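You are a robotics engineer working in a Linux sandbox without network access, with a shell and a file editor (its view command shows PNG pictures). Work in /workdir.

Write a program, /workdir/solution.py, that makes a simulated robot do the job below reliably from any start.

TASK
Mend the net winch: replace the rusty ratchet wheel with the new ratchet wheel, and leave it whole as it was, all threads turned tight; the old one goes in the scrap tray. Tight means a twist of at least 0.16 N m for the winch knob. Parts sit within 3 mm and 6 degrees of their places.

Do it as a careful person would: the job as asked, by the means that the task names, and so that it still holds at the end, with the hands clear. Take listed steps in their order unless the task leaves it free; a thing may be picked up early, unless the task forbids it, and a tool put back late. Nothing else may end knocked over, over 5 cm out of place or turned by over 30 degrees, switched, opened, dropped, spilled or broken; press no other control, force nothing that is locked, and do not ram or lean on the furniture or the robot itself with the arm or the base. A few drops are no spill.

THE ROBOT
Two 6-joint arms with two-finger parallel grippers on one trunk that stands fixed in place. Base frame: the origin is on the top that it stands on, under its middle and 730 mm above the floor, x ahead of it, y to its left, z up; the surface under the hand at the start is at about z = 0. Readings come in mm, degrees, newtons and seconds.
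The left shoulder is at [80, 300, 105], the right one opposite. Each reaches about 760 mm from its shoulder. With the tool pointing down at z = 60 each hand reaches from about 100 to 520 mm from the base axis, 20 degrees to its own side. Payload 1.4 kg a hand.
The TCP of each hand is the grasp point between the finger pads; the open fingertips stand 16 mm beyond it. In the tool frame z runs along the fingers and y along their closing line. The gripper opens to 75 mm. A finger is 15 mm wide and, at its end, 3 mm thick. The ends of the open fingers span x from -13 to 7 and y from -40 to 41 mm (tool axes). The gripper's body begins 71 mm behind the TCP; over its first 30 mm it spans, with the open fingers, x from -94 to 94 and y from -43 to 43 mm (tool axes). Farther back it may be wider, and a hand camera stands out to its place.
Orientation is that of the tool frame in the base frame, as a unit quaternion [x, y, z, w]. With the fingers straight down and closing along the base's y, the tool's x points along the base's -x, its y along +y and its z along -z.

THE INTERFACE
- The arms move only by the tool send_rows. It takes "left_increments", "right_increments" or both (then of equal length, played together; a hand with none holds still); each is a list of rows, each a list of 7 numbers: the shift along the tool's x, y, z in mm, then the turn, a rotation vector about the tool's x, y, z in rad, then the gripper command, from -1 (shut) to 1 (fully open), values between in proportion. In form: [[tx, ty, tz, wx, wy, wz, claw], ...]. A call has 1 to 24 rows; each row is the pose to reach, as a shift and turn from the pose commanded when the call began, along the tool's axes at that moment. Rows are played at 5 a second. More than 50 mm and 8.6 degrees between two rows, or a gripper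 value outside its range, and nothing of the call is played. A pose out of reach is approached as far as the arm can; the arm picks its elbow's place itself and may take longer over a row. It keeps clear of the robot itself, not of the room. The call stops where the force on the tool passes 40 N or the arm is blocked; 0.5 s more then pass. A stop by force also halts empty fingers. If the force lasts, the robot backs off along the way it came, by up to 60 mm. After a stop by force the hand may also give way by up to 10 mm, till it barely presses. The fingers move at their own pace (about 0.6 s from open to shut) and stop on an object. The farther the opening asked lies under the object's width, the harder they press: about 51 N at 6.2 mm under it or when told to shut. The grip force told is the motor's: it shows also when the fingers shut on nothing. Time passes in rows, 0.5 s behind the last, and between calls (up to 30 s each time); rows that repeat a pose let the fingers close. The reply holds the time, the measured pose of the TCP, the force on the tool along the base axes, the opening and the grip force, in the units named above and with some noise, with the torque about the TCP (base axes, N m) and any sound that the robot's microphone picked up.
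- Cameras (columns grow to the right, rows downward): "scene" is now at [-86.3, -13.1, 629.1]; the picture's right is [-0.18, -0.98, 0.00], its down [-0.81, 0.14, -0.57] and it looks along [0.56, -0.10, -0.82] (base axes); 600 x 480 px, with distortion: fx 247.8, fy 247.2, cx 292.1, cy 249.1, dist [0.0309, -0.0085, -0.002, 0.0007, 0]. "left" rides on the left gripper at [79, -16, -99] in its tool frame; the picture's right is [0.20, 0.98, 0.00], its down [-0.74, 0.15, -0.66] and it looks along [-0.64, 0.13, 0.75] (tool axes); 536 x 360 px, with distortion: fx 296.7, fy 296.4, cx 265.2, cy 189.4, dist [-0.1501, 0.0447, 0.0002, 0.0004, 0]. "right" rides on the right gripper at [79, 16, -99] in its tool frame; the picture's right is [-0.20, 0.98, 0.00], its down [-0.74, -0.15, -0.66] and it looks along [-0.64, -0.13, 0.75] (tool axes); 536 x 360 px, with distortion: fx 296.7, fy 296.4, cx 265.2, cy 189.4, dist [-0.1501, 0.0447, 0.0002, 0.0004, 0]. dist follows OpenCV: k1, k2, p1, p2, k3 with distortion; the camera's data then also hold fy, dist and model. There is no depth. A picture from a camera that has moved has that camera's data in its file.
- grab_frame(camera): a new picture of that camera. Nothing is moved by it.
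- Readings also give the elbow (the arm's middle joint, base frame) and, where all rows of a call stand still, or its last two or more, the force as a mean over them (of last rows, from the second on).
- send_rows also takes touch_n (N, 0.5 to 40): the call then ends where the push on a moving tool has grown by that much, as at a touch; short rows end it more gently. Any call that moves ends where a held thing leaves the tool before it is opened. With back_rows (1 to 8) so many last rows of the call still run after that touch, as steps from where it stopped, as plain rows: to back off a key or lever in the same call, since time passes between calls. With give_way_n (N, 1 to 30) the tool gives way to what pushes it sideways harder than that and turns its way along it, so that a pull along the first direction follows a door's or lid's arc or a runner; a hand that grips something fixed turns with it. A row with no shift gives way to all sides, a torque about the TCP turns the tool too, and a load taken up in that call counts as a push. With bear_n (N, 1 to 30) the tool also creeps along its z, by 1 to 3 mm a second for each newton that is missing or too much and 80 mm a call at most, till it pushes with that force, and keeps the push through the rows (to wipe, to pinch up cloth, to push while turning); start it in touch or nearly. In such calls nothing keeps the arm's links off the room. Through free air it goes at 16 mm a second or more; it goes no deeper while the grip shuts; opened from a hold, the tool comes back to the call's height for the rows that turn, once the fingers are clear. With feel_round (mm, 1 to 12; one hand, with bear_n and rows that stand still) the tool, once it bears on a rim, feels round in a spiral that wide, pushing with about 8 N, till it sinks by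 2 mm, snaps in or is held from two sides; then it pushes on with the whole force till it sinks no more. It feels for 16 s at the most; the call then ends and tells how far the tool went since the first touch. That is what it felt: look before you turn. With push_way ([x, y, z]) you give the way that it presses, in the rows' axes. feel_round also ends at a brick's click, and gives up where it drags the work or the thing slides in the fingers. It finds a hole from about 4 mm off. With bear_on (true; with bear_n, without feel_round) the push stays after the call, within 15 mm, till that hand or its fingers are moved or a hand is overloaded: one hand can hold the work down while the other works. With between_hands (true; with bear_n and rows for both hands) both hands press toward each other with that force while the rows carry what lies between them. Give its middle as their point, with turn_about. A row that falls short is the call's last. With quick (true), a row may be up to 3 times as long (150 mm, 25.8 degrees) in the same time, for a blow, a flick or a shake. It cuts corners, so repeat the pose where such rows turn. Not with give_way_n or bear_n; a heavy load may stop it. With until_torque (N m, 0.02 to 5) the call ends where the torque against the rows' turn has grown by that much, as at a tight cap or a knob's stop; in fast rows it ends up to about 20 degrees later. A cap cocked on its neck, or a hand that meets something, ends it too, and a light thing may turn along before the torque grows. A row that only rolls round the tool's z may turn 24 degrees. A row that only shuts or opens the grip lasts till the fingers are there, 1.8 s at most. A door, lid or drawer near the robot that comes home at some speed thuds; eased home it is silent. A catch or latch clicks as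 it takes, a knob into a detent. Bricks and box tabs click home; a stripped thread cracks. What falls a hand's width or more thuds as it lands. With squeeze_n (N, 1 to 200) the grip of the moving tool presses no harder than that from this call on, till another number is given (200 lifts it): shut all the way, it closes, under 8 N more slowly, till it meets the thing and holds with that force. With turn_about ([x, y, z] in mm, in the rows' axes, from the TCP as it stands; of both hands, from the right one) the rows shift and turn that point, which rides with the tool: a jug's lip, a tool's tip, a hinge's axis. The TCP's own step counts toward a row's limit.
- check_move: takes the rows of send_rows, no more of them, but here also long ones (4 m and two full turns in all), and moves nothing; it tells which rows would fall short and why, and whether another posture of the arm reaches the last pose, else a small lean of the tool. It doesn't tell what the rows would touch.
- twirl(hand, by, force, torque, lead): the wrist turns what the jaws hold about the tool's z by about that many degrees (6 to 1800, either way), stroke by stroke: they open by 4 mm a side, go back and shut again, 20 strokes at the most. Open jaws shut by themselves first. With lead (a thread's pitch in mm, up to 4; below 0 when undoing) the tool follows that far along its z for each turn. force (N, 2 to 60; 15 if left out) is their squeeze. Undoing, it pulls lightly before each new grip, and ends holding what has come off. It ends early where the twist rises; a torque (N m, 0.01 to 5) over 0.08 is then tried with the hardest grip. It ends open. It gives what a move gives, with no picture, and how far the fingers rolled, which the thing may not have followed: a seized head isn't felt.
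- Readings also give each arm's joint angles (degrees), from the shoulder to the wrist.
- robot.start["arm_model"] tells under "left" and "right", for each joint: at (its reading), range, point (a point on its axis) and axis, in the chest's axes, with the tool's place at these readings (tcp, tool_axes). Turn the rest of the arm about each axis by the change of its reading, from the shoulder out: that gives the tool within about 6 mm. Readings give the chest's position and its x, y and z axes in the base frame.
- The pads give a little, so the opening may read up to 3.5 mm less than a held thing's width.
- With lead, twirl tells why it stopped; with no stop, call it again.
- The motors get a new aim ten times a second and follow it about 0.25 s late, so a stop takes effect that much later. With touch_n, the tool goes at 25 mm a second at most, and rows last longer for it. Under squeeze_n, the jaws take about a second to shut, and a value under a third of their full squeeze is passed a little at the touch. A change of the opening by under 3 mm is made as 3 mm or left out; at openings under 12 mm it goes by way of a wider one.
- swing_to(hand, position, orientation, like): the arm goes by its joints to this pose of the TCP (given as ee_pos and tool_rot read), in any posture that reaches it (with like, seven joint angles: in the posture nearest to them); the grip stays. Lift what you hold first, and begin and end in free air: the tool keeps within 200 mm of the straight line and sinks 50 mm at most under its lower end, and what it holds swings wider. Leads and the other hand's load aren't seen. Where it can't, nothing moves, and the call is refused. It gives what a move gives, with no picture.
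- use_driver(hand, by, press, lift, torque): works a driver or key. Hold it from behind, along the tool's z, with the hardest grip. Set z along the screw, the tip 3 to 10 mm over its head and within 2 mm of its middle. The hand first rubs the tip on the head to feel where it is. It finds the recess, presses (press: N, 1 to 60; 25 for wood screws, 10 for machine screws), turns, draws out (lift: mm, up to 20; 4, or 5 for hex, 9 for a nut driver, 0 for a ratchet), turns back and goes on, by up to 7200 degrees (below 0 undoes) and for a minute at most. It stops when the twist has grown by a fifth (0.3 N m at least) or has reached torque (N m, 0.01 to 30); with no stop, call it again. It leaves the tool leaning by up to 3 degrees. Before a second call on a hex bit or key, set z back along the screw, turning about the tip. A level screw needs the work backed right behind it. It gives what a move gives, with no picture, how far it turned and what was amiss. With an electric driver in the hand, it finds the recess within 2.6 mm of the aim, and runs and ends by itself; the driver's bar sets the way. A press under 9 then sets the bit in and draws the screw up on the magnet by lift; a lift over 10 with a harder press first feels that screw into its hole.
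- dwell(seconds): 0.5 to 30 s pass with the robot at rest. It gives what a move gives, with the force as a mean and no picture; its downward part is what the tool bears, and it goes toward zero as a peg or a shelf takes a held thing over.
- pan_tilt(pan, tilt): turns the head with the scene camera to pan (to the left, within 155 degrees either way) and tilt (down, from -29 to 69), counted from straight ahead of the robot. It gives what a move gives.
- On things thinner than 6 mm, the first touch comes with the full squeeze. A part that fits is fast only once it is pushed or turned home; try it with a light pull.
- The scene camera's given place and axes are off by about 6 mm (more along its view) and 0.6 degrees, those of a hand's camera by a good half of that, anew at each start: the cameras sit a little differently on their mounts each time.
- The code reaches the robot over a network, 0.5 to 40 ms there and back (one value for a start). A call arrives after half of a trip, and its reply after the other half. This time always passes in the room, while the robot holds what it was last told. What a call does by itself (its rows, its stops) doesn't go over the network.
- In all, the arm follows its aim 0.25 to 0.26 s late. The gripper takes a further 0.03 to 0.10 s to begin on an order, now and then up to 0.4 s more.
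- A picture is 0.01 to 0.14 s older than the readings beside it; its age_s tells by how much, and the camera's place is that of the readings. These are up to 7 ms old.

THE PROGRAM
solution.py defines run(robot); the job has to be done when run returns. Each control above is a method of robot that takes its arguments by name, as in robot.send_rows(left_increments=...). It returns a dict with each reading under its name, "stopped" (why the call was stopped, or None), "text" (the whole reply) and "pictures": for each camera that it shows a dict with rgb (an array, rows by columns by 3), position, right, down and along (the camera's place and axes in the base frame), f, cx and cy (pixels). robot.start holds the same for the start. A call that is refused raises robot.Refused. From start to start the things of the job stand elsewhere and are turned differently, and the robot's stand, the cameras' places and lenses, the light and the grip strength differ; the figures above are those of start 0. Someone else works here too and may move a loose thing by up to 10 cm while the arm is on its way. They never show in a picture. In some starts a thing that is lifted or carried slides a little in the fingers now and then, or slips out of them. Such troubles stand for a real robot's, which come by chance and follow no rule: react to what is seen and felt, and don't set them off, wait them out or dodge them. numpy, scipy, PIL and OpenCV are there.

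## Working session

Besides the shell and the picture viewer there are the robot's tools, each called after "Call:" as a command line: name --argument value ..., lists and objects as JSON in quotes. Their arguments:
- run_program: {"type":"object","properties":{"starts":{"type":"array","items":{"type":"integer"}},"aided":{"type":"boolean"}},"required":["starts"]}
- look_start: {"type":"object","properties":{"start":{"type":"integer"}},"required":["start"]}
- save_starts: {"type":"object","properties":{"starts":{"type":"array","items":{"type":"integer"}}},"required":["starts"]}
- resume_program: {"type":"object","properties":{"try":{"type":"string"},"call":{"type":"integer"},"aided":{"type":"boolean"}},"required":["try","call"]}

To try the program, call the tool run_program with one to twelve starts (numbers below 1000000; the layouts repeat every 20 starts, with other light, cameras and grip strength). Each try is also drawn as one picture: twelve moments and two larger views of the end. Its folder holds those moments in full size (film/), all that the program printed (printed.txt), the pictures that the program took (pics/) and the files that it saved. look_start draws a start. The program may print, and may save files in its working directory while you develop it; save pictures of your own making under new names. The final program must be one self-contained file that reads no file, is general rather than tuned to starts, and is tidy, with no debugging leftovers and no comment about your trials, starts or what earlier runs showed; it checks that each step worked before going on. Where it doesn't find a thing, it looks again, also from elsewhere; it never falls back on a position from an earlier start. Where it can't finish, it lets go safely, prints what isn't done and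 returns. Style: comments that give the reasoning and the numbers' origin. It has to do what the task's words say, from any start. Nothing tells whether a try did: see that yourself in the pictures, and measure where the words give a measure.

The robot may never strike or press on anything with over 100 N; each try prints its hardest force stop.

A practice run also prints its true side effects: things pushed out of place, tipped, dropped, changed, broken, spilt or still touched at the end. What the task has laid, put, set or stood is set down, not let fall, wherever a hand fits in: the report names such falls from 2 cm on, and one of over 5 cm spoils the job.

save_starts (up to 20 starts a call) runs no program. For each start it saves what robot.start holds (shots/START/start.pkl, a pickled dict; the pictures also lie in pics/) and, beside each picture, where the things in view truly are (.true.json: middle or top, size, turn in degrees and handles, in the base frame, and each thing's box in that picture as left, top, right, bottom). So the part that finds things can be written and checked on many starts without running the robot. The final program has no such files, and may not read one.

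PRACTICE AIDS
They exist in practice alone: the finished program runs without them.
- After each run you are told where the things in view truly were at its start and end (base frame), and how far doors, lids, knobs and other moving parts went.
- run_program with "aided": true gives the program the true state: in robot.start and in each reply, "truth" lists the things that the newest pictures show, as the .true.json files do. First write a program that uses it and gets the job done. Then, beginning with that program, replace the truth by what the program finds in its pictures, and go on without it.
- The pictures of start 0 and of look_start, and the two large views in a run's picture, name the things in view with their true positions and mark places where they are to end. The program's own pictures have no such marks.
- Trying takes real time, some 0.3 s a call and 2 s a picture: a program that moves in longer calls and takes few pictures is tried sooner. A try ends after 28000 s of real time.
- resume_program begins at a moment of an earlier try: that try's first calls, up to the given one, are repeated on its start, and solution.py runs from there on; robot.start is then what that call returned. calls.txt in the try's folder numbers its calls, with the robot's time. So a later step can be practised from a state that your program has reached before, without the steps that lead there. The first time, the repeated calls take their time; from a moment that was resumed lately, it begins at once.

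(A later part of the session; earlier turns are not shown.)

```bash
cd /workdir && wc -l src/* && cat src/1_head* src/2_*
```

```text
  109 src/1_head.py
  333 src/2_vision.py
  101 src/3_shapes.py
  330 src/4_arm.py
  307 src/5_bench.py
  208 src/6_plan.py
  585 src/7_job.py
 1973 total
"""Mend the net winch: swap the rusty ratchet wheel for the new one.

The winch is a stack on an upright shaft: ratchet wheel, drum, crank, knob. The knob is unscrewed and
put aside, the drum is lifted off with the crank riding on it, the wheels are swapped, and all goes
back in reverse. The bores have 0.6 mm of play and the arms' readings are several millimetres off, so
models of the parts are fitted to the hand cameras' pictures before each grasp and each fit.
Lengths are in mm, angles in degrees, forces in N.
"""
from contextlib import suppress
from itertools import islice

import cv2
import numpy as np
from scipy.linalg import block_diag
from scipy.spatial import ConvexHull
from scipy.spatial.distance import cdist
from scipy.spatial.transform import Rotation

UP = np.array([0.0, 0.0, 1.0])


class Trouble(Exception):
    """A step did not work; the text says which."""


class Slipped(Trouble):
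    """A part has left the fingers."""


class NoWay(Trouble):
    """No hand can get where it should; nothing has been touched."""


def unit(v):
    return v / np.maximum(np.linalg.norm(v, axis=-1, keepdims=True), 1e-9)


def rotvec(w):
    return Rotation.from_rotvec(w).as_matrix()


def logrot(R):
    return Rotation.from_matrix(R).as_rotvec()


def rz(degrees):
    c, s = np.cos(np.radians(degrees)), np.sin(np.radians(degrees))
    return np.array([[c, -s, 0], [s, c, 0], [0, 0, 1]])


def ahead(degrees):
    return rz(degrees)[:, 0]


def heading(v):
    return np.degrees(np.arctan2(v[1], v[0]))


def wrap(degrees, period=360.0):
    return (degrees + period / 2) % period - period / 2


def lean_of(R):
    """Degrees by which a part's axis is off the vertical."""
    return np.degrees(np.arccos(np.clip(R[2, 2], -1, 1)))


def apart(a, b):
    """Level distance between points."""
    return np.linalg.norm((a - b)[..., :2], axis=-1)


def grid(*axes):
    return np.array(np.meshgrid(*axes)).reshape(len(axes), -1).T


def square(reach, step):
    """Level shifts on a grid round zero."""
    axis = np.arange(-(reach // step), reach // step + 1) * step
    return grid(axis, axis, [0.0])


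def doubt(mm, degrees):
    """Covariance of a pose from the expected size of its errors, single numbers or one per axis."""
    return np.diag(np.r_[np.ones(3) * mm, np.ones(3) * np.radians(degrees)] ** 2)


class Pose:
    """A place and axes, in the base frame or riding on another pose."""

    def __init__(self, p=(0, 0, 0), R=np.eye(3), parent=None):
        self.p, self.R, self.parent = np.array(p, float), np.array(R, float), parent

    def world(self):
        if self.parent is None:
            return self.p, self.R
        p, R = self.parent.world()
        return p + R @ self.p, R @ self.R

    def chain(self):
        return [self] + (self.parent.chain() if self.parent else [])

    def ride_on(self, parent):
        """Change the parent and stay in place."""
        p, R = self.world()
        origin, axes = parent.world() if parent else (np.zeros(3), np.eye(3))
        self.p, self.R, self.parent = (p - origin) @ axes, axes.T @ R, parent


# ---------------------------------------------------------------- solids, and fitting them to pictures

# Typical picture colours. Only the direction of the step between two of them is used, so light and
# colour cast matter little. Bare steel mirrors its surroundings and has no colour to expect.
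COLOURS = dict(blue=(58, 82, 135), board=(112, 124, 122), wood=(205, 165, 115), rust=(112, 74, 58),
               black=(45, 45, 45), strap=(165, 163, 150), red=(185, 45, 38), finger=(56, 54, 52),
               screw=(95, 95, 95), brass=(120, 100, 50), bright=(150, 150, 152), wall=(170, 168, 160),
               steel=(np.nan,) * 3)

# A solid tells where rays hit it, and gives points on the edges that an eye may see: each with the
# edge's direction and the outward side. Its weight is the trust in those edges; 0 only hides others.


def along(a, b, step):
    m = max(1, int(np.linalg.norm(b - a) / step))
    return a + np.outer((np.arange(m) + 0.5) / m, b - a), np.tile(unit(b - a), (m, 1))


def nonzero(x):
    return np.where(np.abs(x) < 1e-9, 1e-9, x)


class Round:
    """An upright cylinder, or with r1 a cone; rims tells whether its lower and upper rim show."""

    def __init__(self, r, z0, z1, colour, at=(0, 0), r1=None, weight=1.0, rims=(1, 1)):
        self.r0, self.r1, self.z0, self.z1 = r, r if r1 is None else r1, z0, z1
        self.colour, self.at, self.weight, self.rims = colour, np.array([*at, 0.0]), weight, rims
        self.slope = (self.r1 - self.r0) / (z1 - z0)
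        self.centre = self.at + [0, 0, (z0 + z1) / 2]
        self.size = np.hypot(max(self.r0, self.r1), (z1 - z0) / 2)

    def hit(self, o, d):
        o, k = o - self.at, self.slope
        r = self.r0 + k * (o[2] - self.z0)
        a = d[:, 0] ** 2 + d[:, 1] ** 2 - (k * d[:, 2]) ** 2
        b = d[:, :2] @ o[:2] - r * k * d[:, 2]
        disc = b * b - a * (o[:2] @ o[:2] - r * r)
        t = (-b - np.sqrt(np.maximum(disc, 0))) / nonzero(a)
        z = o[2] + t * d[:, 2]
        best = np.where((disc > 0) & (t > 0) & (z >= self.z0) & (z <= self.z1), t, np.inf)
        for z, r in ((self.z0, self.r0), (self.z1, self.r1)):
            t = (z - o[2]) / nonzero(d[:, 2])
            inside = (t > 0) & (np.linalg.norm(o[:2] + t[:, None] * d[:, :2], axis=1) <= r)
            best = np.where(inside, np.minimum(t, best), best)
        return best

    def edges(self, eye, step):
        out, e, k = [], eye - self.at, self.slope
        for z, r, shows in zip((self.z0, self.z1), (self.r0, self.r1), self.rims):
            if shows:
                a = np.linspace(0, 2 * np.pi, max(12, int(2 * np.pi * r / step)), endpoint=False)
                n = np.c_[np.cos(a), np.sin(a), 0 * a]
                out.append((self.at + r * n + z * UP, np.cross(UP, n), n))
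        c = (self.r0 + k * (e[2] - self.z0)) / max(np.hypot(e[0], e[1]), 1e-6)
        if self.z1 - self.z0 > 2.5 and abs(c) < 1:
            for side in (-1, 1):
                n = ahead(heading(e) + side * np.degrees(np.arccos(c)))
                P, T = along(self.at + self.r0 * n + self.z0 * UP, self.at + self.r1 * n + self.z1 * UP, step)
                out.append((P, T, np.tile(n, (len(P), 1))))
        return out


class Prism:
    """An upright prism on an anticlockwise outline; with a fillet its edges show only in outline."""

    def __init__(self, corners, z0, z1, colour, weight=1.0, fillet=0.0, rims=(1, 1)):
        self.a = np.array(corners, float)
        self.e = np.roll(self.a, -1, 0) - self.a
        self.n = unit(np.c_[self.e[:, 1], -self.e[:, 0], 0 * self.e[:, 0]])
        self.z0, self.z1, self.colour, self.weight, self.fillet, self.rims = z0, z1, colour, weight, fillet, rims
        self.centre = np.r_[self.a.mean(0), (z0 + z1) / 2]
        self.size = np.hypot(np.linalg.norm(self.a - self.centre[:2], axis=1).max(), (z1 - z0) / 2)

    def hit(self, o, d):
        rel = self.a - o[:2]
        den = nonzero(np.outer(d[:, 0], self.e[:, 1]) - np.outer(d[:, 1], self.e[:, 0]))
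        t = (rel[:, 0] * self.e[:, 1] - rel[:, 1] * self.e[:, 0]) / den
        u = (np.outer(d[:, 1], rel[:, 0]) - np.outer(d[:, 0], rel[:, 1])) / den
        crosses = (u >= 0) & (u < 1)
        z = o[2] + t * d[:, 2:]
        best = np.where(crosses & (t > 0) & (z >= self.z0) & (z <= self.z1), t, np.inf).min(1)
        for z in (self.z0, self.z1):
            tz = (z - o[2]) / nonzero(d[:, 2])
            inside = (tz > 0) & ((crosses & (t > tz[:, None])).sum(1) % 2 == 1)
            best = np.where(inside, np.minimum(tz, best), best)
        return best

    def edges(self, eye, step):
        out = []
        for i, (a, e, n) in enumerate(zip(self.a, self.e, self.n)):
            facing = (eye[:2] - a) @ n[:2] > 0
            for z, up, shows in zip((self.z0, self.z1), (-1, 1), self.rims):
                outline = facing != ((eye[2] - z) * up > 0)
                if shows and (outline or facing and not self.fillet):
                    P, T = along(np.r_[a, z], np.r_[a + e, z], step)
                    if self.fillet:
                        m = unit(np.cross(T, P - eye))
                        P = P + self.fillet * (m * np.sign(m @ (n + up * UP))[:, None] - n - up * UP)
                    out.append((P, T, np.tile(n, (len(P), 1))))
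            if self.z1 - self.z0 > 4 and not self.fillet:
                P, T = along(np.r_[a, self.z0], np.r_[a, self.z1], step)
                out.append((P, T, np.tile(unit(n + self.n[i - 1]), (len(P), 1))))
        return out


class Hull:
    """The convex hull of some corners, of which only the outline shows; a hollow one is open at the top."""

    def __init__(self, corners, colour, hollow=False):
        self.v, self.colour, self.weight, self.hollow = np.array(corners, float), colour, 1.0, hollow
        self.hull = ConvexHull(self.v)
        self.centre = self.v.mean(0)
        self.size = np.linalg.norm(self.v - self.centre, axis=1).max()

    def hit(self, o, d):
        eq = self.hull.equations
        den = nonzero(d @ eq[:, :3].T)
        t = -(eq[:, :3] @ o + eq[:, 3]) / den
        near, far = np.where(den < 0, t, -np.inf).max(1), np.where(den > 0, t, np.inf).min(1)
        into = self.hollow & (o[2] + near * d[:, 2] > self.v[:, 2].max() - 0.01)
        return np.where((near < far) & (near > 0), np.where(into, far - 2, near), np.inf)  # walls 2 mm thick

    def edges(self, eye, step):
        eq, out = self.hull.equations, []
        seen = eq[:, :3] @ eye + eq[:, 3] > 0
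        for i in np.flatnonzero(seen):
            for k, j in enumerate(self.hull.neighbors[i]):
                if not seen[j]:
                    P, T = along(*self.v[np.delete(self.hull.simplices[i], k)], step)
                    out.append((P, T, np.tile(unit(eq[i, :3] + eq[j, :3]), (len(P), 1))))
        return out


class Body:
    def __init__(self, solids, pose, name=''):
        self.solids, self.pose, self.name = solids, pose, name

    def at(self):
        return self.pose.world()[0]

    def yaw(self):
        return heading(self.pose.world()[1][:, 0])


def cast(bodies, eye, d):
    """Distance along each ray to the first solid, and that solid's number."""
    best, which, k = np.full(len(d), np.inf), np.full(len(d), -1), 0
    for body in bodies:
        p, R = body.pose.world()
        o, local = (eye - p) @ R, d @ R
        for s in body.solids:
            c = s.centre - o
            near = np.flatnonzero(c @ c - np.maximum(local @ c, 0) ** 2 <= s.size ** 2)
            if len(near):
                t = s.hit(o, local[near])
                closer = t < best[near]
                best[near[closer]], which[near[closer]] = t[closer], k
            k += 1
    return best, which


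def camera_pose(pic):
    axes = np.c_[pic['right'], pic['down'], pic['along']]
    return Pose(pic['position'], Rotation.from_matrix(axes).as_matrix())


class View:
    """A picture and the pose of its camera."""

    def __init__(self, pic, pose):
        self.pic, self.pose, self.f = pic, pose, pic['f']
        self.rgb = cv2.GaussianBlur(pic['rgb'].astype(np.float32), (0, 0), 0.6)
        self.h, self.w = self.rgb.shape[:2]

    def eye(self):
        return self.pose.world()[0]

    def project(self, X):
        p, R = self.pose.world()
        c = (X - p) @ R
        z = np.maximum(c[..., 2], 1e-3)
        x, y = np.clip(c[..., 0] / z, -2, 2), np.clip(c[..., 1] / z, -2, 2)
        k1, k2, p1, p2, k3 = self.pic.get('dist', np.zeros(5))
        r2 = x * x + y * y
        g = 1 + r2 * (k1 + r2 * (k2 + r2 * k3))
        u, v = x * g + 2 * p1 * x * y + p2 * (r2 + 2 * x * x), y * g + p1 * (r2 + 2 * y * y) + 2 * p2 * x * y
        return np.stack([self.pic['cx'] + self.f * u, self.pic['cy'] + self.pic.get('fy', self.f) * v], -1)

    def inside(self, uv, margin=3):
        return np.all((uv >= margin) & (uv < np.array([self.w, self.h]) - margin), axis=-1)

    def sample(self, uv):
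        flat = uv.reshape(len(uv), -1, 2).astype(np.float32)
        colours = cv2.remap(self.rgb, flat, None, cv2.INTER_LINEAR, borderMode=cv2.BORDER_REPLICATE)
        return colours.reshape(*uv.shape[:-1], 3)


def tone(logstep):
    """A step in log colour with most of its brightness taken out, since shadows change that."""
    return logstep - 0.6 * logstep.mean(-1, keepdims=True)


class Edges:
    """The points of a body's edges that a view can see, some px pixels apart."""

    def __init__(self, view, body, scene, px=4.0):
        self.view, self.body = view, body
        eye, (p, R) = view.eye(), body.pose.world()
        local = (eye - p) @ R
        solids = [s for b in scene for s in b.solids]
        first = sum(len(b.solids) for b in scene[:scene.index(body)])
        pieces = [(*e, np.full(len(e[0]), first + k)) for k, s in enumerate(body.solids) if s.weight
                  for e in s.edges(local, px * np.linalg.norm(local - s.centre) / view.f)]
        P, T, N, own = (np.concatenate(x) for x in zip(*pieces))
        keep = view.inside(view.project(P @ R.T + p))
        P, T, N, own = P[keep], T[keep], N[keep], own[keep]
        X = P @ R.T + p
        dist = np.linalg.norm(X - eye, axis=1)
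        across = np.cross(T @ R.T, unit(X - eye))
        M = unit(across) * (dist / view.f)[:, None]  # one pixel across the edge
        # Three rays a point: is it hidden, and what lies on either side of it?
        t, which = cast(scene, eye, unit(np.vstack([X + 0.3 * N @ R.T, X + 1.5 * M, X - 1.5 * M]) - eye))
        _, plus, minus = which.reshape(3, -1)
        keep = (t[:len(X)] > dist - 1.2) & ((plus == own) | (minus == own)) & (np.linalg.norm(across, axis=1) > 0.25)
        logs = np.log(np.array([COLOURS[s.colour] for s in solids] + [COLOURS['wall']]) + 10.0)
        step = tone(logs[plus] - logs[minus])
        size = np.linalg.norm(step, axis=1)
        # Between like colours an edge shows only on bare metal, whose faces catch the light differently.
        keep &= ~(size < 0.1) | np.array([s.colour in ('steel', 'bright', 'rust') for s in solids])[own]
        self.known, self.step = (size >= 0.1)[keep], np.nan_to_num(unit(step))[keep]
        self.weight = (np.array([s.weight for s in solids])[own] * np.where(size < 0.1, 0.5, 1))[keep]
        self.P, self.T, self.M = P[keep], T[keep], (M @ R)[keep]

    def placed(self):
        p, R = self.body.pose.world()
        return self.P @ R.T + p, self.M @ R.T, self.T @ R.T

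    def strength(self, step, colour):
        """How well colour steps (per pixel, across the edge) match the expected ones: 0 to 1."""
        g = tone(step / (colour + 10))
        size = np.linalg.norm(g, axis=-1) + 1e-6
        match = np.maximum((g * self.step[:, None]).sum(-1), 0) / size
        # Steps of 3.5 % a pixel stand clear of the cameras' grain.
        return size ** 2 / (size ** 2 + 0.035 ** 2) * np.where(self.known[:, None], match ** 2, 0.6)

    def measure(self, reach):
        """Look so many pixels across every edge point for the three likeliest colour steps."""
        X, M, T = self.placed()
        uv = self.view.project(X)
        across, lengthwise = self.view.project(X + M) - uv, unit(self.view.project(X + 0.1 * T) - uv)
        s = np.arange(-reach - 1.5, reach + 1.6, 0.5)
        at = uv[:, None] + s[:, None] * across[:, None]
        profile = sum(self.view.sample(at + k * lengthwise[:, None]) for k in (-1.3, 0, 1.3)) / 3
        step = (profile[:, 4:] + profile[:, 3:-1] - profile[:, 1:-3] - profile[:, :-4]) / 3
        score = self.strength(step, profile[:, 2:-2]) * self.view.inside(at[:, 2:-2], 1)
        size = np.linalg.norm(step, axis=-1)
        a, b, c = size[:, :-2], size[:, 1:-1], size[:, 2:]
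        score = score[:, 1:-1] * ((b > a) & (b >= c))
        where = s[3:-3] + 0.25 * (a - c) / np.minimum(a - 2 * b + c, -1e-6)  # the top of a parabola
        top = np.argsort(-score, axis=1)[:, :3]
        self.score = np.take_along_axis(score, top, 1)
        self.where = np.where(self.score > 0, np.take_along_axis(where, top, 1), 0)
        p, R = self.view.pose.world()
        self.X0, self.M0 = (X - p) @ R, M @ R / (M * M).sum(1, keepdims=True)

    def offsets(self):
        """Pixels from the model's edges, as the poses now stand, to the steps found; points; pixels per mm."""
        p, R = self.view.pose.world()
        X = self.placed()[0]
        c = (X - p) @ R
        depth = np.linalg.norm(c, axis=1) / np.linalg.norm(self.X0, axis=1)
        return self.where - (((c - self.X0) * self.M0).sum(1) / depth)[:, None], X, self.M0 @ R.T / depth[:, None]

    def support(self):
        """For each point, how surely the picture has its edge within a pixel."""
        return (self.score * np.exp(-0.5 * self.offsets()[0] ** 2)).max(1)


def fit(targets, scene, free, reaches=(8, 5, 3), expected=None):
    """Move the free poses till the edges of the targets [(view, body)] lie on the pictures' colour steps.

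    free gives each pose's covariance round where it is expected (by default where it stands).
    Returns the edges and the poses' covariances after the fit.
    """
    poses = list(free)
    expected = [(expected or {}).get(q, (q.p, q.R)) for q in poses]
    prior = np.linalg.inv(block_diag(*free.values()))
    for reach in reaches:
        sets = [e for e in (Edges(view, body, scene) for view, body in targets) if len(e.P)]
        for e in sets:
            e.measure(reach)
        # Gauss-Newton; each point leans on the steps near it, and ever nearer ones as the fit closes in.
        for width in np.geomspace(reach / 2, max(reach / 4.5, 0.7), 6):
            H = prior.copy()
            g = prior @ np.concatenate([np.r_[p - q.p, logrot(R @ q.R.T)] for q, (p, R) in zip(poses, expected)])
            for e in sets:
                r, X, M = e.offsets()
                w = e.score * np.exp(-0.5 * (r / width) ** 2)
                w = w / (w.sum(1, keepdims=True) + 0.25) * e.weight[:, None] / (2.0 * width) ** 2
                J = np.zeros((len(X), len(poses), 6))
                for sign, chain in ((1, e.body.pose.chain()), (-1, e.view.pose.chain())):
                    for q in filter(free.__contains__, chain):
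                        axes = q.parent.world()[1] if q.parent else np.eye(3)
                        J[:, poses.index(q)] += sign * np.c_[M @ axes, np.cross(X - q.world()[0], M) @ axes]
                J = J.reshape(len(X), -1)
                H += J.T @ (J * w.sum(1)[:, None])
                g += J.T @ (w * r).sum(1)
            for q, d in zip(poses, np.linalg.solve(H, g).reshape(-1, 6)):
                q.p, q.R = q.p + d[:3], rotvec(d[3:]) @ q.R
    C = np.linalg.inv(H)
    return sets, {q: C[6 * k:6 * k + 6, 6 * k:6 * k + 6] for k, q in enumerate(poses)}


def support(sets, *bodies):
    """Mean support of those bodies' edges; a body that is barely in view gets little."""
    found = [e.support() for e in sets if e.body in bodies]
    return sum(s.sum() for s in found) / max(sum(len(s) for s in found), 25)


def search(view, bodies, scene, shifts, px=6.0, width=1.5):
    """For each shift of the bodies, how well their edges meet colour steps that wide in pixels."""
    total, weight = np.zeros(len(shifts)), 1e-9
    for e in (Edges(view, body, scene, px) for body in bodies):
        if len(e.P):
            X, M, _ = e.placed()
            a, b = (view.project((X + side * width * M)[:, None] + shifts) for side in (-1, 1))
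            ca, cb = view.sample(a), view.sample(b)
            total += e.weight @ (e.strength((cb - ca) / 3, (ca + cb) / 2) * view.inside(a))
            weight += e.weight.sum()
    return total / weight
```

```bash
cd /workdir && cat src/3_*
```

```text
# ---------------------------------------------------------------- the things of the job

# All sizes were measured by fitting these shapes to pictures from several sides.
BOARD_TOP, TRAY_FLOOR = 11.0, 4.0
SHOULDER, SHAFT_TOP = 115.0, 131.0  # the shaft is threaded between these heights
TIP = np.array([0.5, 0.0, 16.0])  # between the fingertips, in the tool frame


def rect(x0, x1, y0, y1):
    return [(x0, y0), (x1, y0), (x1, y1), (x0, y1)]


def plate_shape():
    """Origin under the shaft, x towards the pawl: plate, feet, screws, pawl and shaft."""
    pawl = [(52.5, -35.4), (65.5, -36.4), (66.7, 1.4), (59.5, 12.8)]
    return [Prism(rect(-60, 100, -50, 50), 21, 26.4, 'blue', fillet=1.5, rims=(0, 1)),
            *[Prism(rect(-58, 98, y - 6, y + 6), BOARD_TOP, 21, 'blue', weight=0) for y in (-42, 42)],
            *[Round(4.7, 26.4, 27.3, 'screw', (x, y), rims=(0, 1)) for x in (-50, 90) for y in (-40, 40)],
            Prism(pawl, 40.5, 40.8, 'bright', weight=0.5, rims=(0, 1)),
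            Round(5.0, 26.4, SHAFT_TOP, 'steel')]


def tray_shape():
    corners = [rz(90 * k) @ ((half - 11) * np.array([1, 1, 0]) + 11 * ahead(a)) + z * UP
               for half, z in ((61.2, 0), (62.5, 28)) for k in range(4) for a in (0, 30, 60, 90)]
    return [Hull(corners, 'red', hollow=True)]


def wheel_shape(disc, hub):
    """Sixteen saw teeth, the square hub and the dark mouth of its bore."""
    teeth = [r * ahead(22.5 * k + 1.2)[:2] for k in range(16) for r in (34.5, 40.0)]
    return [Prism(teeth, 0, 6, disc), Prism(rect(-10.5, 10.5, -10.5, 10.5), 6, 20.8, hub),
            Round(5.6, 20.8, 20.9, 'black', rims=(0, 1))]


def drum_shape():
    return [Round(27.5, 0, 6, 'black'), Round(26.85, 6, 49.7, 'strap', rims=(1, 0)), Round(27.5, 49.7, 54.4, 'black')]


def crank_shape():
    arm = [(20, -9), *[(83.5, 0) + 9 * ahead(a)[:2] for a in range(-90, 91, 30)], (20, 9)]
    return [Round(22.9, 0, 20, 'steel'), Prism(arm, 0, 4.6, 'steel'),
            Round(5.5, 4.6, 29.4, 'red', (83.5, 0), 10.6, rims=(1, 0)),
            Round(10.6, 29.4, 41.4, 'red', (83.5, 0), 9.05, rims=(0, 1))]


def knob_shape():
    return [Round(17.45, 1.2, 13.9, 'black'), Round(6.8, 13.9, 14.1, 'brass', rims=(0, 1))]


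# Sections of the two finger wedges: tool z, then x of the near and far side, y of the inner and outer.
FINGERS = (((16.0, 7.0, -5.0, -0.6, 2.9), (-8.6, 7.1, -25.9, 0.9, 7.0),
            (-52.3, 7.4, -62.9, 3.5, 25.4), (-61, 7.4, -70.3, 4.0, 25.8)),
           ((16.8, 5.9, -6.5, 0.1, 3.4), (-5.7, 5.6, -24.6, 0.4, 7.0),
            (-46.9, 4.9, -57.9, 1.0, 24.0), (-61, 4.7, -69.2, 1.2, 24.7)))


def hand_shape(opening, mirror):
    """Rail and motor, which only hide things, and the fingers; the left hand mirrors the right."""
    solids = [Prism(rect(-50, 12, -95, 95), -85, -61, 'finger', weight=0),
              Round(36, -190, -85, 'finger', (-12, 0), weight=0)]
    for sections, way in zip(FINGERS, (mirror, -mirror)):
        rings = [[(x, way * (opening / 2 + y), z) for x in (near, far) for y in (inner, outer)]
                 for z, near, far, inner, outer in sections]
        solids += [Hull(rings[0] + rings[1], 'finger'), Hull(rings[1] + rings[2] + rings[3], 'finger')]
    return solids


def hand_balls(opening, mirror):
    """Balls (x, y, z, radius) that wrap the fingers, the rail, the motor and the camera."""
    fingers = [(x, side * (opening / 2 + y), z, r) for side in (-1, 1)
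               for x, y, z, r in ((0, 1, 11, 8), (-7, 3, -5, 16), (-18, 7, -28, 25), (-45, 12, -55, 26))]
    rail = [(-15, y, -78, 30) for y in (-72, -36, 0, 36, 72)]
    return np.array(fingers + rail + [(-8, 0, -125, 42), (-8, 0, -180, 45), (86, 16 * mirror, -104, 30)])


class Part(Body):
    """A thing that can be moved, with what the job needs to know of it.

    seat: height of its foot on the shaft.   bore: height of its bore's mouth above its foot.
    width: across the grip.   low: height of the fingers' lowest corner above its foot.
    depth: how far above the fingertips the pads should bear.   tilts: of the tool, best first.
    period: the turn after which it looks the same, 0 if it is round.
    weight, centre: what the arm has to carry, and where; measured from the arm's sag.
    """

    def __init__(self, name, solids, radius, period, seat=0.0, bore=0.0, width=0.0, low=0.0, depth=0.0, tilts=(),
                 weight=0.0, centre=(0, 0, 0)):
        super().__init__(solids, Pose(), name)
        self.radius, self.period, self.seat, self.bore = radius, period, seat, bore
        self.width, self.low, self.depth, self.tilts = width, low, depth, tilts
        self.weight, self.centre = weight, np.array(centre, float)
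        self.place = None  # None while not found, else 'winch', 'hand' or 'loose'
        # Points on its edges as seen from above, for keeping clear of it.
        self.points = np.vstack([e[0] for s in solids for e in s.edges(np.array([1.0, 2.0, 5000.0]), 14)])

    def cloud(self):
        p, R = self.pose.world()
        return self.points @ R.T + p
```

```bash
cd /workdir && cat src/4_*
```

```text
# ---------------------------------------------------------------- the arms

JOINTS = [0, 1, 3, 4, 5, 6]  # of the seven readings, the third is a dummy
# Measured on free moves: degrees by which each joint trails its aim, and N mm it takes per radian of that.
FRICTION = np.array([0.35, 0.65, 0.7, 0.75, 0.5, 0.55])
STIFFNESS = np.array([80.0, 80, 80, 10, 10, 10]) * 1000
# Expected errors of the readings: the joints' zeros, their bending (degrees per 100 mm of lever), a shift
# of the whole arm against the bench as the scene camera saw it, and a shift of the tool on the wrist.
ERRORS = np.array([1.5, 1.2, 1.5, 4, 2.5, 2.5, 0, 0.1, 0.15, 0.5, 0.5, 0, 9, 9, 5, 1.5, 1.5, 2])
# What may change from look to look through the joints' play.
DRIFT = np.array([0.08, 0.1, 0.1, 0.25, 0.25, 0.25, 0, 0, 0, 0, 0, 0, 0.3, 0.3, 0.3, 0, 0, 0])


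def pointing(yaw, tilt):
    """Tool axes with the fingers tilted outward along a heading and closing level."""
    return rz(yaw) @ rotvec([0, np.radians(180 - tilt), 0])


class Kinematics:
    """The arm as its readings have it."""

    def __init__(self, start, side):
        model = {key: np.array(value) for key, value in start['arm_model'][side].items()}
        chest, axes = np.array(start['chest position']), np.array(start['chest axes'])
        self.at, self.limits = model['at'][JOINTS], model['range'][JOINTS]
        self.points, self.axes = chest + model['point'][JOINTS] @ axes, unit(model['axis'][JOINTS] @ axes)
        self.tcp, self.R = chest + model['tcp'] @ axes, Rotation.from_matrix((model['tool_axes'] @ axes).T).as_matrix()
        self.camera = np.array([86, 16 if side == 'right' else -16, -104])  # the middle of its housing, in tool axes

    def chain(self, q):
        """A point on each joint's axis, those axes, and the tool's place and axes."""
        R, t, points, axes = np.eye(3), np.zeros(3), [], []
        for point, axis, turn in zip(self.points, self.axes, rotvec(self.axes * np.radians(q - self.at)[:, None])):
            points.append(R @ point + t)
            axes.append(R @ axis)
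            t, R = t + R @ (point - turn @ point), R @ turn
        return np.array(points), np.array(axes), R @ self.tcp + t, R @ self.R

    def forward(self, q):
        """Tool place, tool axes and the Jacobian (per radian)."""
        points, axes, p, R = self.chain(q)
        return p, R, np.vstack([np.cross(axes, p - points).T, axes.T])

    def step(self, a, b):
        """How far the tool shifts and turns between two postures."""
        (p0, R0, _), (p1, R1, _) = self.forward(a), self.forward(b)
        return np.linalg.norm(p1 - p0), np.degrees(np.linalg.norm(logrot(R0.T @ R1)))

    def inverse(self, p, R, q):
        """Joint angles near q for a tool pose, and the Jacobian there; None if there are none."""
        scale = np.array([1, 1, 1, 200, 200, 200])
        for _ in range(20):
            p1, R1, J = self.forward(q)
            error, A = scale * np.r_[p - p1, logrot(R @ R1.T)], scale[:, None] * J
            if np.linalg.norm(error) < 0.02:
                return q, J
            step = np.linalg.solve(A.T @ A + 4 * np.eye(6), A.T @ error)
            q = q + np.degrees(step * min(1, 0.5 / np.abs(step).max()))
        return None

    def margin(self, q):
        """Degrees to the nearest end of a joint or, if fewer, mm till the camera is stopped short of the shoulder."""
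        points, _, p, R = self.chain(q)
        room = np.linalg.norm(p + R @ self.camera - points[1]) - 64
        return min((q - self.limits[:, 0]).min(), (self.limits[:, 1] - q).min(), room)


class Hand:
    """An arm, moved by joint aims. Poses given to it are true ones: a Kalman filter learns from each look
    how the readings err, and the aims lead by the joints' friction and by the sag under a load."""

    def __init__(self, robot, side):
        self.robot, self.side, self.mirror = robot, side, 1 if side == 'right' else -1
        self.kin = Kinematics(robot.start, side)
        self.errors, self.looks = np.zeros(len(ERRORS)), 0
        self.sag, self.drag, self.way = np.zeros(6), FRICTION.copy(), np.zeros(6)
        self.claw, self.load, self.tool = 1.0, None, Pose()
        self.read(robot.start)
        self.aim, self.home = self.q.copy(), self.q.copy()
        # Degrees at the joints come with only millimetres at the fingertips: a shift of the arm offsets them.
        mix = np.eye(len(ERRORS))
        mix[12:15, :12] = -self.sensitivity()[:3, :12]
        self.unsure = mix @ np.diag(ERRORS ** 2) @ mix.T
        self.camera = camera_pose(robot.start['pictures'][side])
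        self.camera.ride_on(self.tool)
        self.told_mount, self.told_axes = self.camera.p, self.camera.R
        self.view = View(robot.start['pictures'][side], self.camera)
        self.find_camera(self.view)

    def find_camera(self, view):
        """The camera sits some millimetres off its told place; the outline of the fingers shows by how much."""
        steps = np.arange(-12, 12.1, 1.5)
        shifts = grid(steps, steps, 1.4 * steps)
        scores = search(view, [self.body], [self.body], shifts @ self.camera.world()[1].T, px=10)
        self.camera.p = self.camera.p - self.camera.R @ shifts[scores.argmax()]
        fit([(view, self.body)], [self.body], {self.camera: doubt(5, 0.2)}, reaches=(6, 4, 3))

    def true_pose(self, q):
        e = self.errors
        lever = self.kin.forward(q + e[:6])[2][2] / 100
        p, R, J = self.kin.forward(q + e[:6] + e[6:12] * lever)
        return p + e[12:15] + R @ e[15:], R, J

    def solve(self, tip, R, near=None, margin=3.0):
        """Joint readings that truly put the fingertips there, with that margin to the arm's limits; or None."""
        e = self.errors
        if near is None:
            roll = wrap(self.bearing(tip) - heading(R[:, 1]) + 90)
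            near = self.home + [self.mirror * self.bearing(tip), -20, 30, -20, 0, self.mirror * roll]
        found = self.kin.inverse(tip - R @ (TIP + e[15:]) - e[12:15], R, near + e[:6])
        if found is not None:
            q = found[0] - e[:6] - e[6:12] * found[1][2] / 100
            if self.kin.margin(q) >= margin:
                return q
        return None

    def read(self, reply):
        self.opening, self.torque, angles, p, quaternion = (
            np.array(reply[f'{self.side}_{name}'])
            for name in ('opening', 'wrist_torque', 'joint angles', 'ee_pos', 'tool_rot'))
        self.q, self.body = angles[JOINTS], Body(hand_shape(self.opening, self.mirror), self.tool)
        self.refine(p, Rotation.from_quat(quaternion).as_matrix())

    def refine(self, p, R):
        """The tool's pose is told more finely than the joint angles."""
        exact = self.kin.inverse(p, R, self.q)
        self.q = self.q if exact is None else exact[0]
        self.update()

    def update(self):
        self.tool.p, self.tool.R, self.J = self.true_pose(self.q)

    def sensitivity(self):
        """How the true tool pose changes with each of the errors."""
        J = np.radians(self.J)
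        return np.hstack([J, J * self.J[2] / 100, np.eye(6, 3), np.eye(6, 3) @ self.tool.R])

    def before_look(self):
        """Covariance of the tool's pose as it is known without the coming picture."""
        self.unsure = self.unsure + np.diag(DRIFT ** 2)
        H = self.sensitivity()
        return H @ self.unsure @ H.T

    def after_look(self, covariance):
        """Learn from the tool pose that a fit has left behind."""
        p, R, H = self.tool.p, self.tool.R, self.sensitivity()
        before = H @ self.unsure @ H.T
        gain = self.unsure @ H.T @ np.linalg.inv(before)
        for _ in range(3):
            p1, R1, _ = self.true_pose(self.q)
            self.errors = self.errors + gain @ np.r_[p - p1, logrot(R @ R1.T)]
        self.unsure = self.unsure - gain @ (before - covariance) @ gain.T
        self.looks += 1

    def links(self):
        """Upper arm and forearm as rods, which hide things from the cameras."""
        points, rods = self.kin.chain(self.q)[0], []
        for a, b, radius in ((points[0] * [1, 1, 0], points[1], 50), (points[1], points[2], 42),
                             (points[2], points[3], 62), (points[3], points[5], 45)):
            z = unit(b - a)
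            x = unit(np.cross(z, [0.3, 1, 0.2]))
            rod = Round(radius, -20, np.linalg.norm(b - a) + 30, 'steel', weight=0)
            rods.append(Body([rod], Pose(a, np.c_[x, np.cross(z, x), z])))
        return rods

    def balls(self, q, load=np.zeros((0, 4))):
        """Middles and radii of balls round the hand, its load and the forearm at these joint readings."""
        p, R, _ = self.true_pose(q)
        balls = np.vstack([hand_balls(self.opening if len(load) else 75, self.mirror), load])
        joints = self.kin.chain(q)[0]
        return np.vstack([balls[:, :3] @ R.T + p, np.linspace(joints[2], joints[3], 4)]), np.r_[balls[:, 3], [55] * 4]

    def distance(self, p):
        return apart(p, self.kin.points[0])

    def bearing(self, p):
        return heading(p - self.kin.points[0])

    def tip(self):
        return self.tool.p + self.tool.R @ TIP

    def carrying_to(self, p, yaw):
        """Fingertip place and tool axes that stand the load upright with its foot at p."""
        R = rz(yaw) @ self.load.pose.R.T
        return p + R @ (TIP - self.load.pose.p), R

    def line(self, *stops, pace=25.0, start=None):
        """Joint path on straight lines through the stops (fingertip place, tool axes), pace mm a row."""
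        path = [self.q if start is None else start]
        p0, R0, _ = self.true_pose(path[0])
        p0 = p0 + R0 @ TIP
        for p1, R1 in stops:
            w = logrot(R0.T @ R1)
            n = int(max(np.linalg.norm(p1 - p0) / pace, np.degrees(np.linalg.norm(w)) / min(7.0, pace / 2))) + 1
            for k in np.arange(1, n + 1) / n:
                path.append(self.solve(p0 + k * (p1 - p0), R0 @ rotvec(k * w), path[-1], margin=0))
                if path[-1] is None:
                    raise Trouble(f'the {self.side} hand cannot reach {np.round(p1)}')
            p0, R0 = p1, R1
        return path[1:]

    def rows(self, steps):
        p0, R0, _ = self.kin.forward(self.aim)
        poses = [(*self.kin.forward(q)[:2], claw) for q, claw in steps]
        return {self.side + '_increments': [np.r_[(p - p0) @ R0, logrot(R0.T @ R), c].tolist() for p, R, c in poses]}

    def allows(self, path, onward):
        """Whether the robot would follow this path, and go on to a few more postures, without meeting itself."""
        some = path[::-(len(path) // 20 + 1)][::-1] + list(onward)
        try:
            return 'short' not in self.robot.check_move(**self.rows([(q, self.claw) for q in some]))['text']
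        except self.robot.Refused:
            return False

    def split(self, a, b, limit):
        """The step between two postures, halved till each piece is within that share of a row's limits."""
        mm, degrees = self.kin.step(a, b)
        if max(mm / 50, degrees / 8.6) < limit:
            return [b]
        return self.split(a, (a + b) / 2, limit) + self.split((a + b) / 2, b, limit)

    def send(self, aims, claws=None, **options):
        """Play joint aims as rows; False if the robot stopped them or fell short."""
        limit, steps, last = 2.97 if options.get('quick') else 0.99, [], self.aim
        for aim, claw in zip(aims, claws or [self.claw] * len(aims)):
            aim = np.clip(aim, self.kin.limits[:, 0] + 0.3, self.kin.limits[:, 1] - 0.3)
            steps += [(q, claw) for q in self.split(last, aim, limit)]
            last = aim
        for first in range(0, len(steps), 24):
            reply = self.robot.send_rows(**self.rows(steps[first:first + 24]), **options)
            self.aim, self.claw = steps[first:first + 24][-1]
            self.read(reply)
            if reply['stopped'] or any('out of reach' in key for key in reply):
                self.anchor()
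                return False
        return True

    def anchor(self):
        """Rows count from the commanded pose, which a call that ends early leaves unknown: command one outright."""
        self.aim, self.way = self.q + self.strain(self.q, (0, 0, 0)), np.zeros(6)
        p, R, _ = self.kin.forward(self.aim)
        try:
            self.read(self.robot.swing_to(hand=self.side, position=p.tolist(), like=np.insert(self.aim, 2, 0).tolist(),
                                          orientation=Rotation.from_matrix(R).as_quat().tolist()))
        except self.robot.Refused:
            self.aim = self.q.copy()

    def strain(self, q, push):
        """Degrees by which the aims must lie beyond q to carry the load and push with that force."""
        _, R, J = self.kin.forward(q + self.errors[:6])
        wrench = np.r_[push, np.cross(R @ TIP, push)].astype(float)
        if self.holds():
            lift, pose = self.load.weight * UP, self.load.pose
            wrench += np.r_[lift, np.cross(R @ (pose.p + pose.R @ self.load.centre), lift)]
        return self.sag + np.degrees(J.T @ wrench / STIFFNESS)

    def lead(self, path, push=(0, 0, 0), start=None):
        """Aims that run ahead of the path by each joint's friction."""
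        aims, turned = [], self.q if start is None else start
        for q in path:
            moved = np.abs(q - turned) > 0.1
            self.way, turned = np.where(moved, np.sign(q - turned), self.way), np.where(moved, q, turned)
            aims.append(q + self.strain(q, push) + self.way * self.drag)
        return aims

    def follow(self, path, free=True, push=(0, 0, 0), **options):
        """Run along a joint path. In free air, what it misses the end by trims the sag and the friction."""
        before, aims = self.q, self.lead(path, push)
        done = self.send(aims + aims[-1:], **options)
        if done and free:
            miss = np.clip(path[-1] - self.q, -1.5, 1.5) * (np.abs(self.q - before) > 0.4)
            self.sag = self.sag + 0.35 * miss
            self.drag = np.clip(self.drag + 0.15 * self.way * miss, 0.5 * FRICTION, 2 * FRICTION)
        return done

    def move(self, *stops, pace=25.0, **options):
        return self.follow(self.line(*stops, pace=pace), **options)

    def nudge(self, tip, R, point=TIP, height=1.0):
        """One small step that brings a point of the tool closer to where that pose has it.

        A joint that starts to move jumps by some 0.15 degrees, so of all choices of joints to move
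        the one is taken that is likely to end best; height is the weight of an error in height.
        """
        p, R1, J = self.true_pose(self.q)
        J[:3] += np.cross(J[3:].T, R1 @ point).T
        scale = np.array([1, 1, height, 30, 30, 25])
        error = scale * np.r_[tip + R @ (point - TIP) - p - R1 @ point, logrot(R @ R1.T)]
        J, choices = np.radians(J) * scale[:, None], []
        for use in grid(*[(False, True)] * 6)[1:]:
            step = np.zeros(6)
            step[use] = np.linalg.lstsq(J[:, use], error, rcond=None)[0]
            choices.append((np.sum((error - J @ step) ** 2) + np.sum((0.15 * J[:, use]) ** 2), step))
        step = min(choices, key=lambda choice: choice[0])[1]
        way = np.sign(step)
        fresh = self.q + step + self.strain(self.q, (0, 0, 0)) + way * self.drag
        further = np.where(way == self.way, self.aim + 0.7 * step, fresh)
        aim = np.where(way == 0, self.aim, way * np.maximum(way * fresh, way * further))
        self.way = np.where(way == 0, self.way, way)
        self.send([aim, aim])

    def release(self):
        """Aim at where the arm is, so that it neither pushes nor springs away; then open the fingers."""
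        self.way, aim = np.zeros(6), self.q + self.strain(self.q, (0, 0, 0))
        if not self.send([aim] * 3, [self.claw, self.claw, 1.0]):
            self.send([self.aim])

    def holds(self):
        return self.load and self.opening > self.load.width - 4

    def check_hold(self):
        if self.load and not self.holds():
            raise Slipped(f'the {self.load.name} has slipped from the {self.side} hand')

    def shut(self):
        self.send([self.aim] * 2, [-1.0] * 2)

    def picture(self):
        pic = self.robot.grab_frame(camera=self.side)['pictures'][self.side]
        told = camera_pose(pic)  # newer than the last readings: the arm creeps on a little
        R = told.R @ self.told_axes.T
        self.refine(told.p - R @ self.told_mount, R)
        self.view = View(pic, self.camera)
        return self.view


def claw_for(opening):
    return float(np.clip(opening / 37.5 - 1, -1, 1))
```

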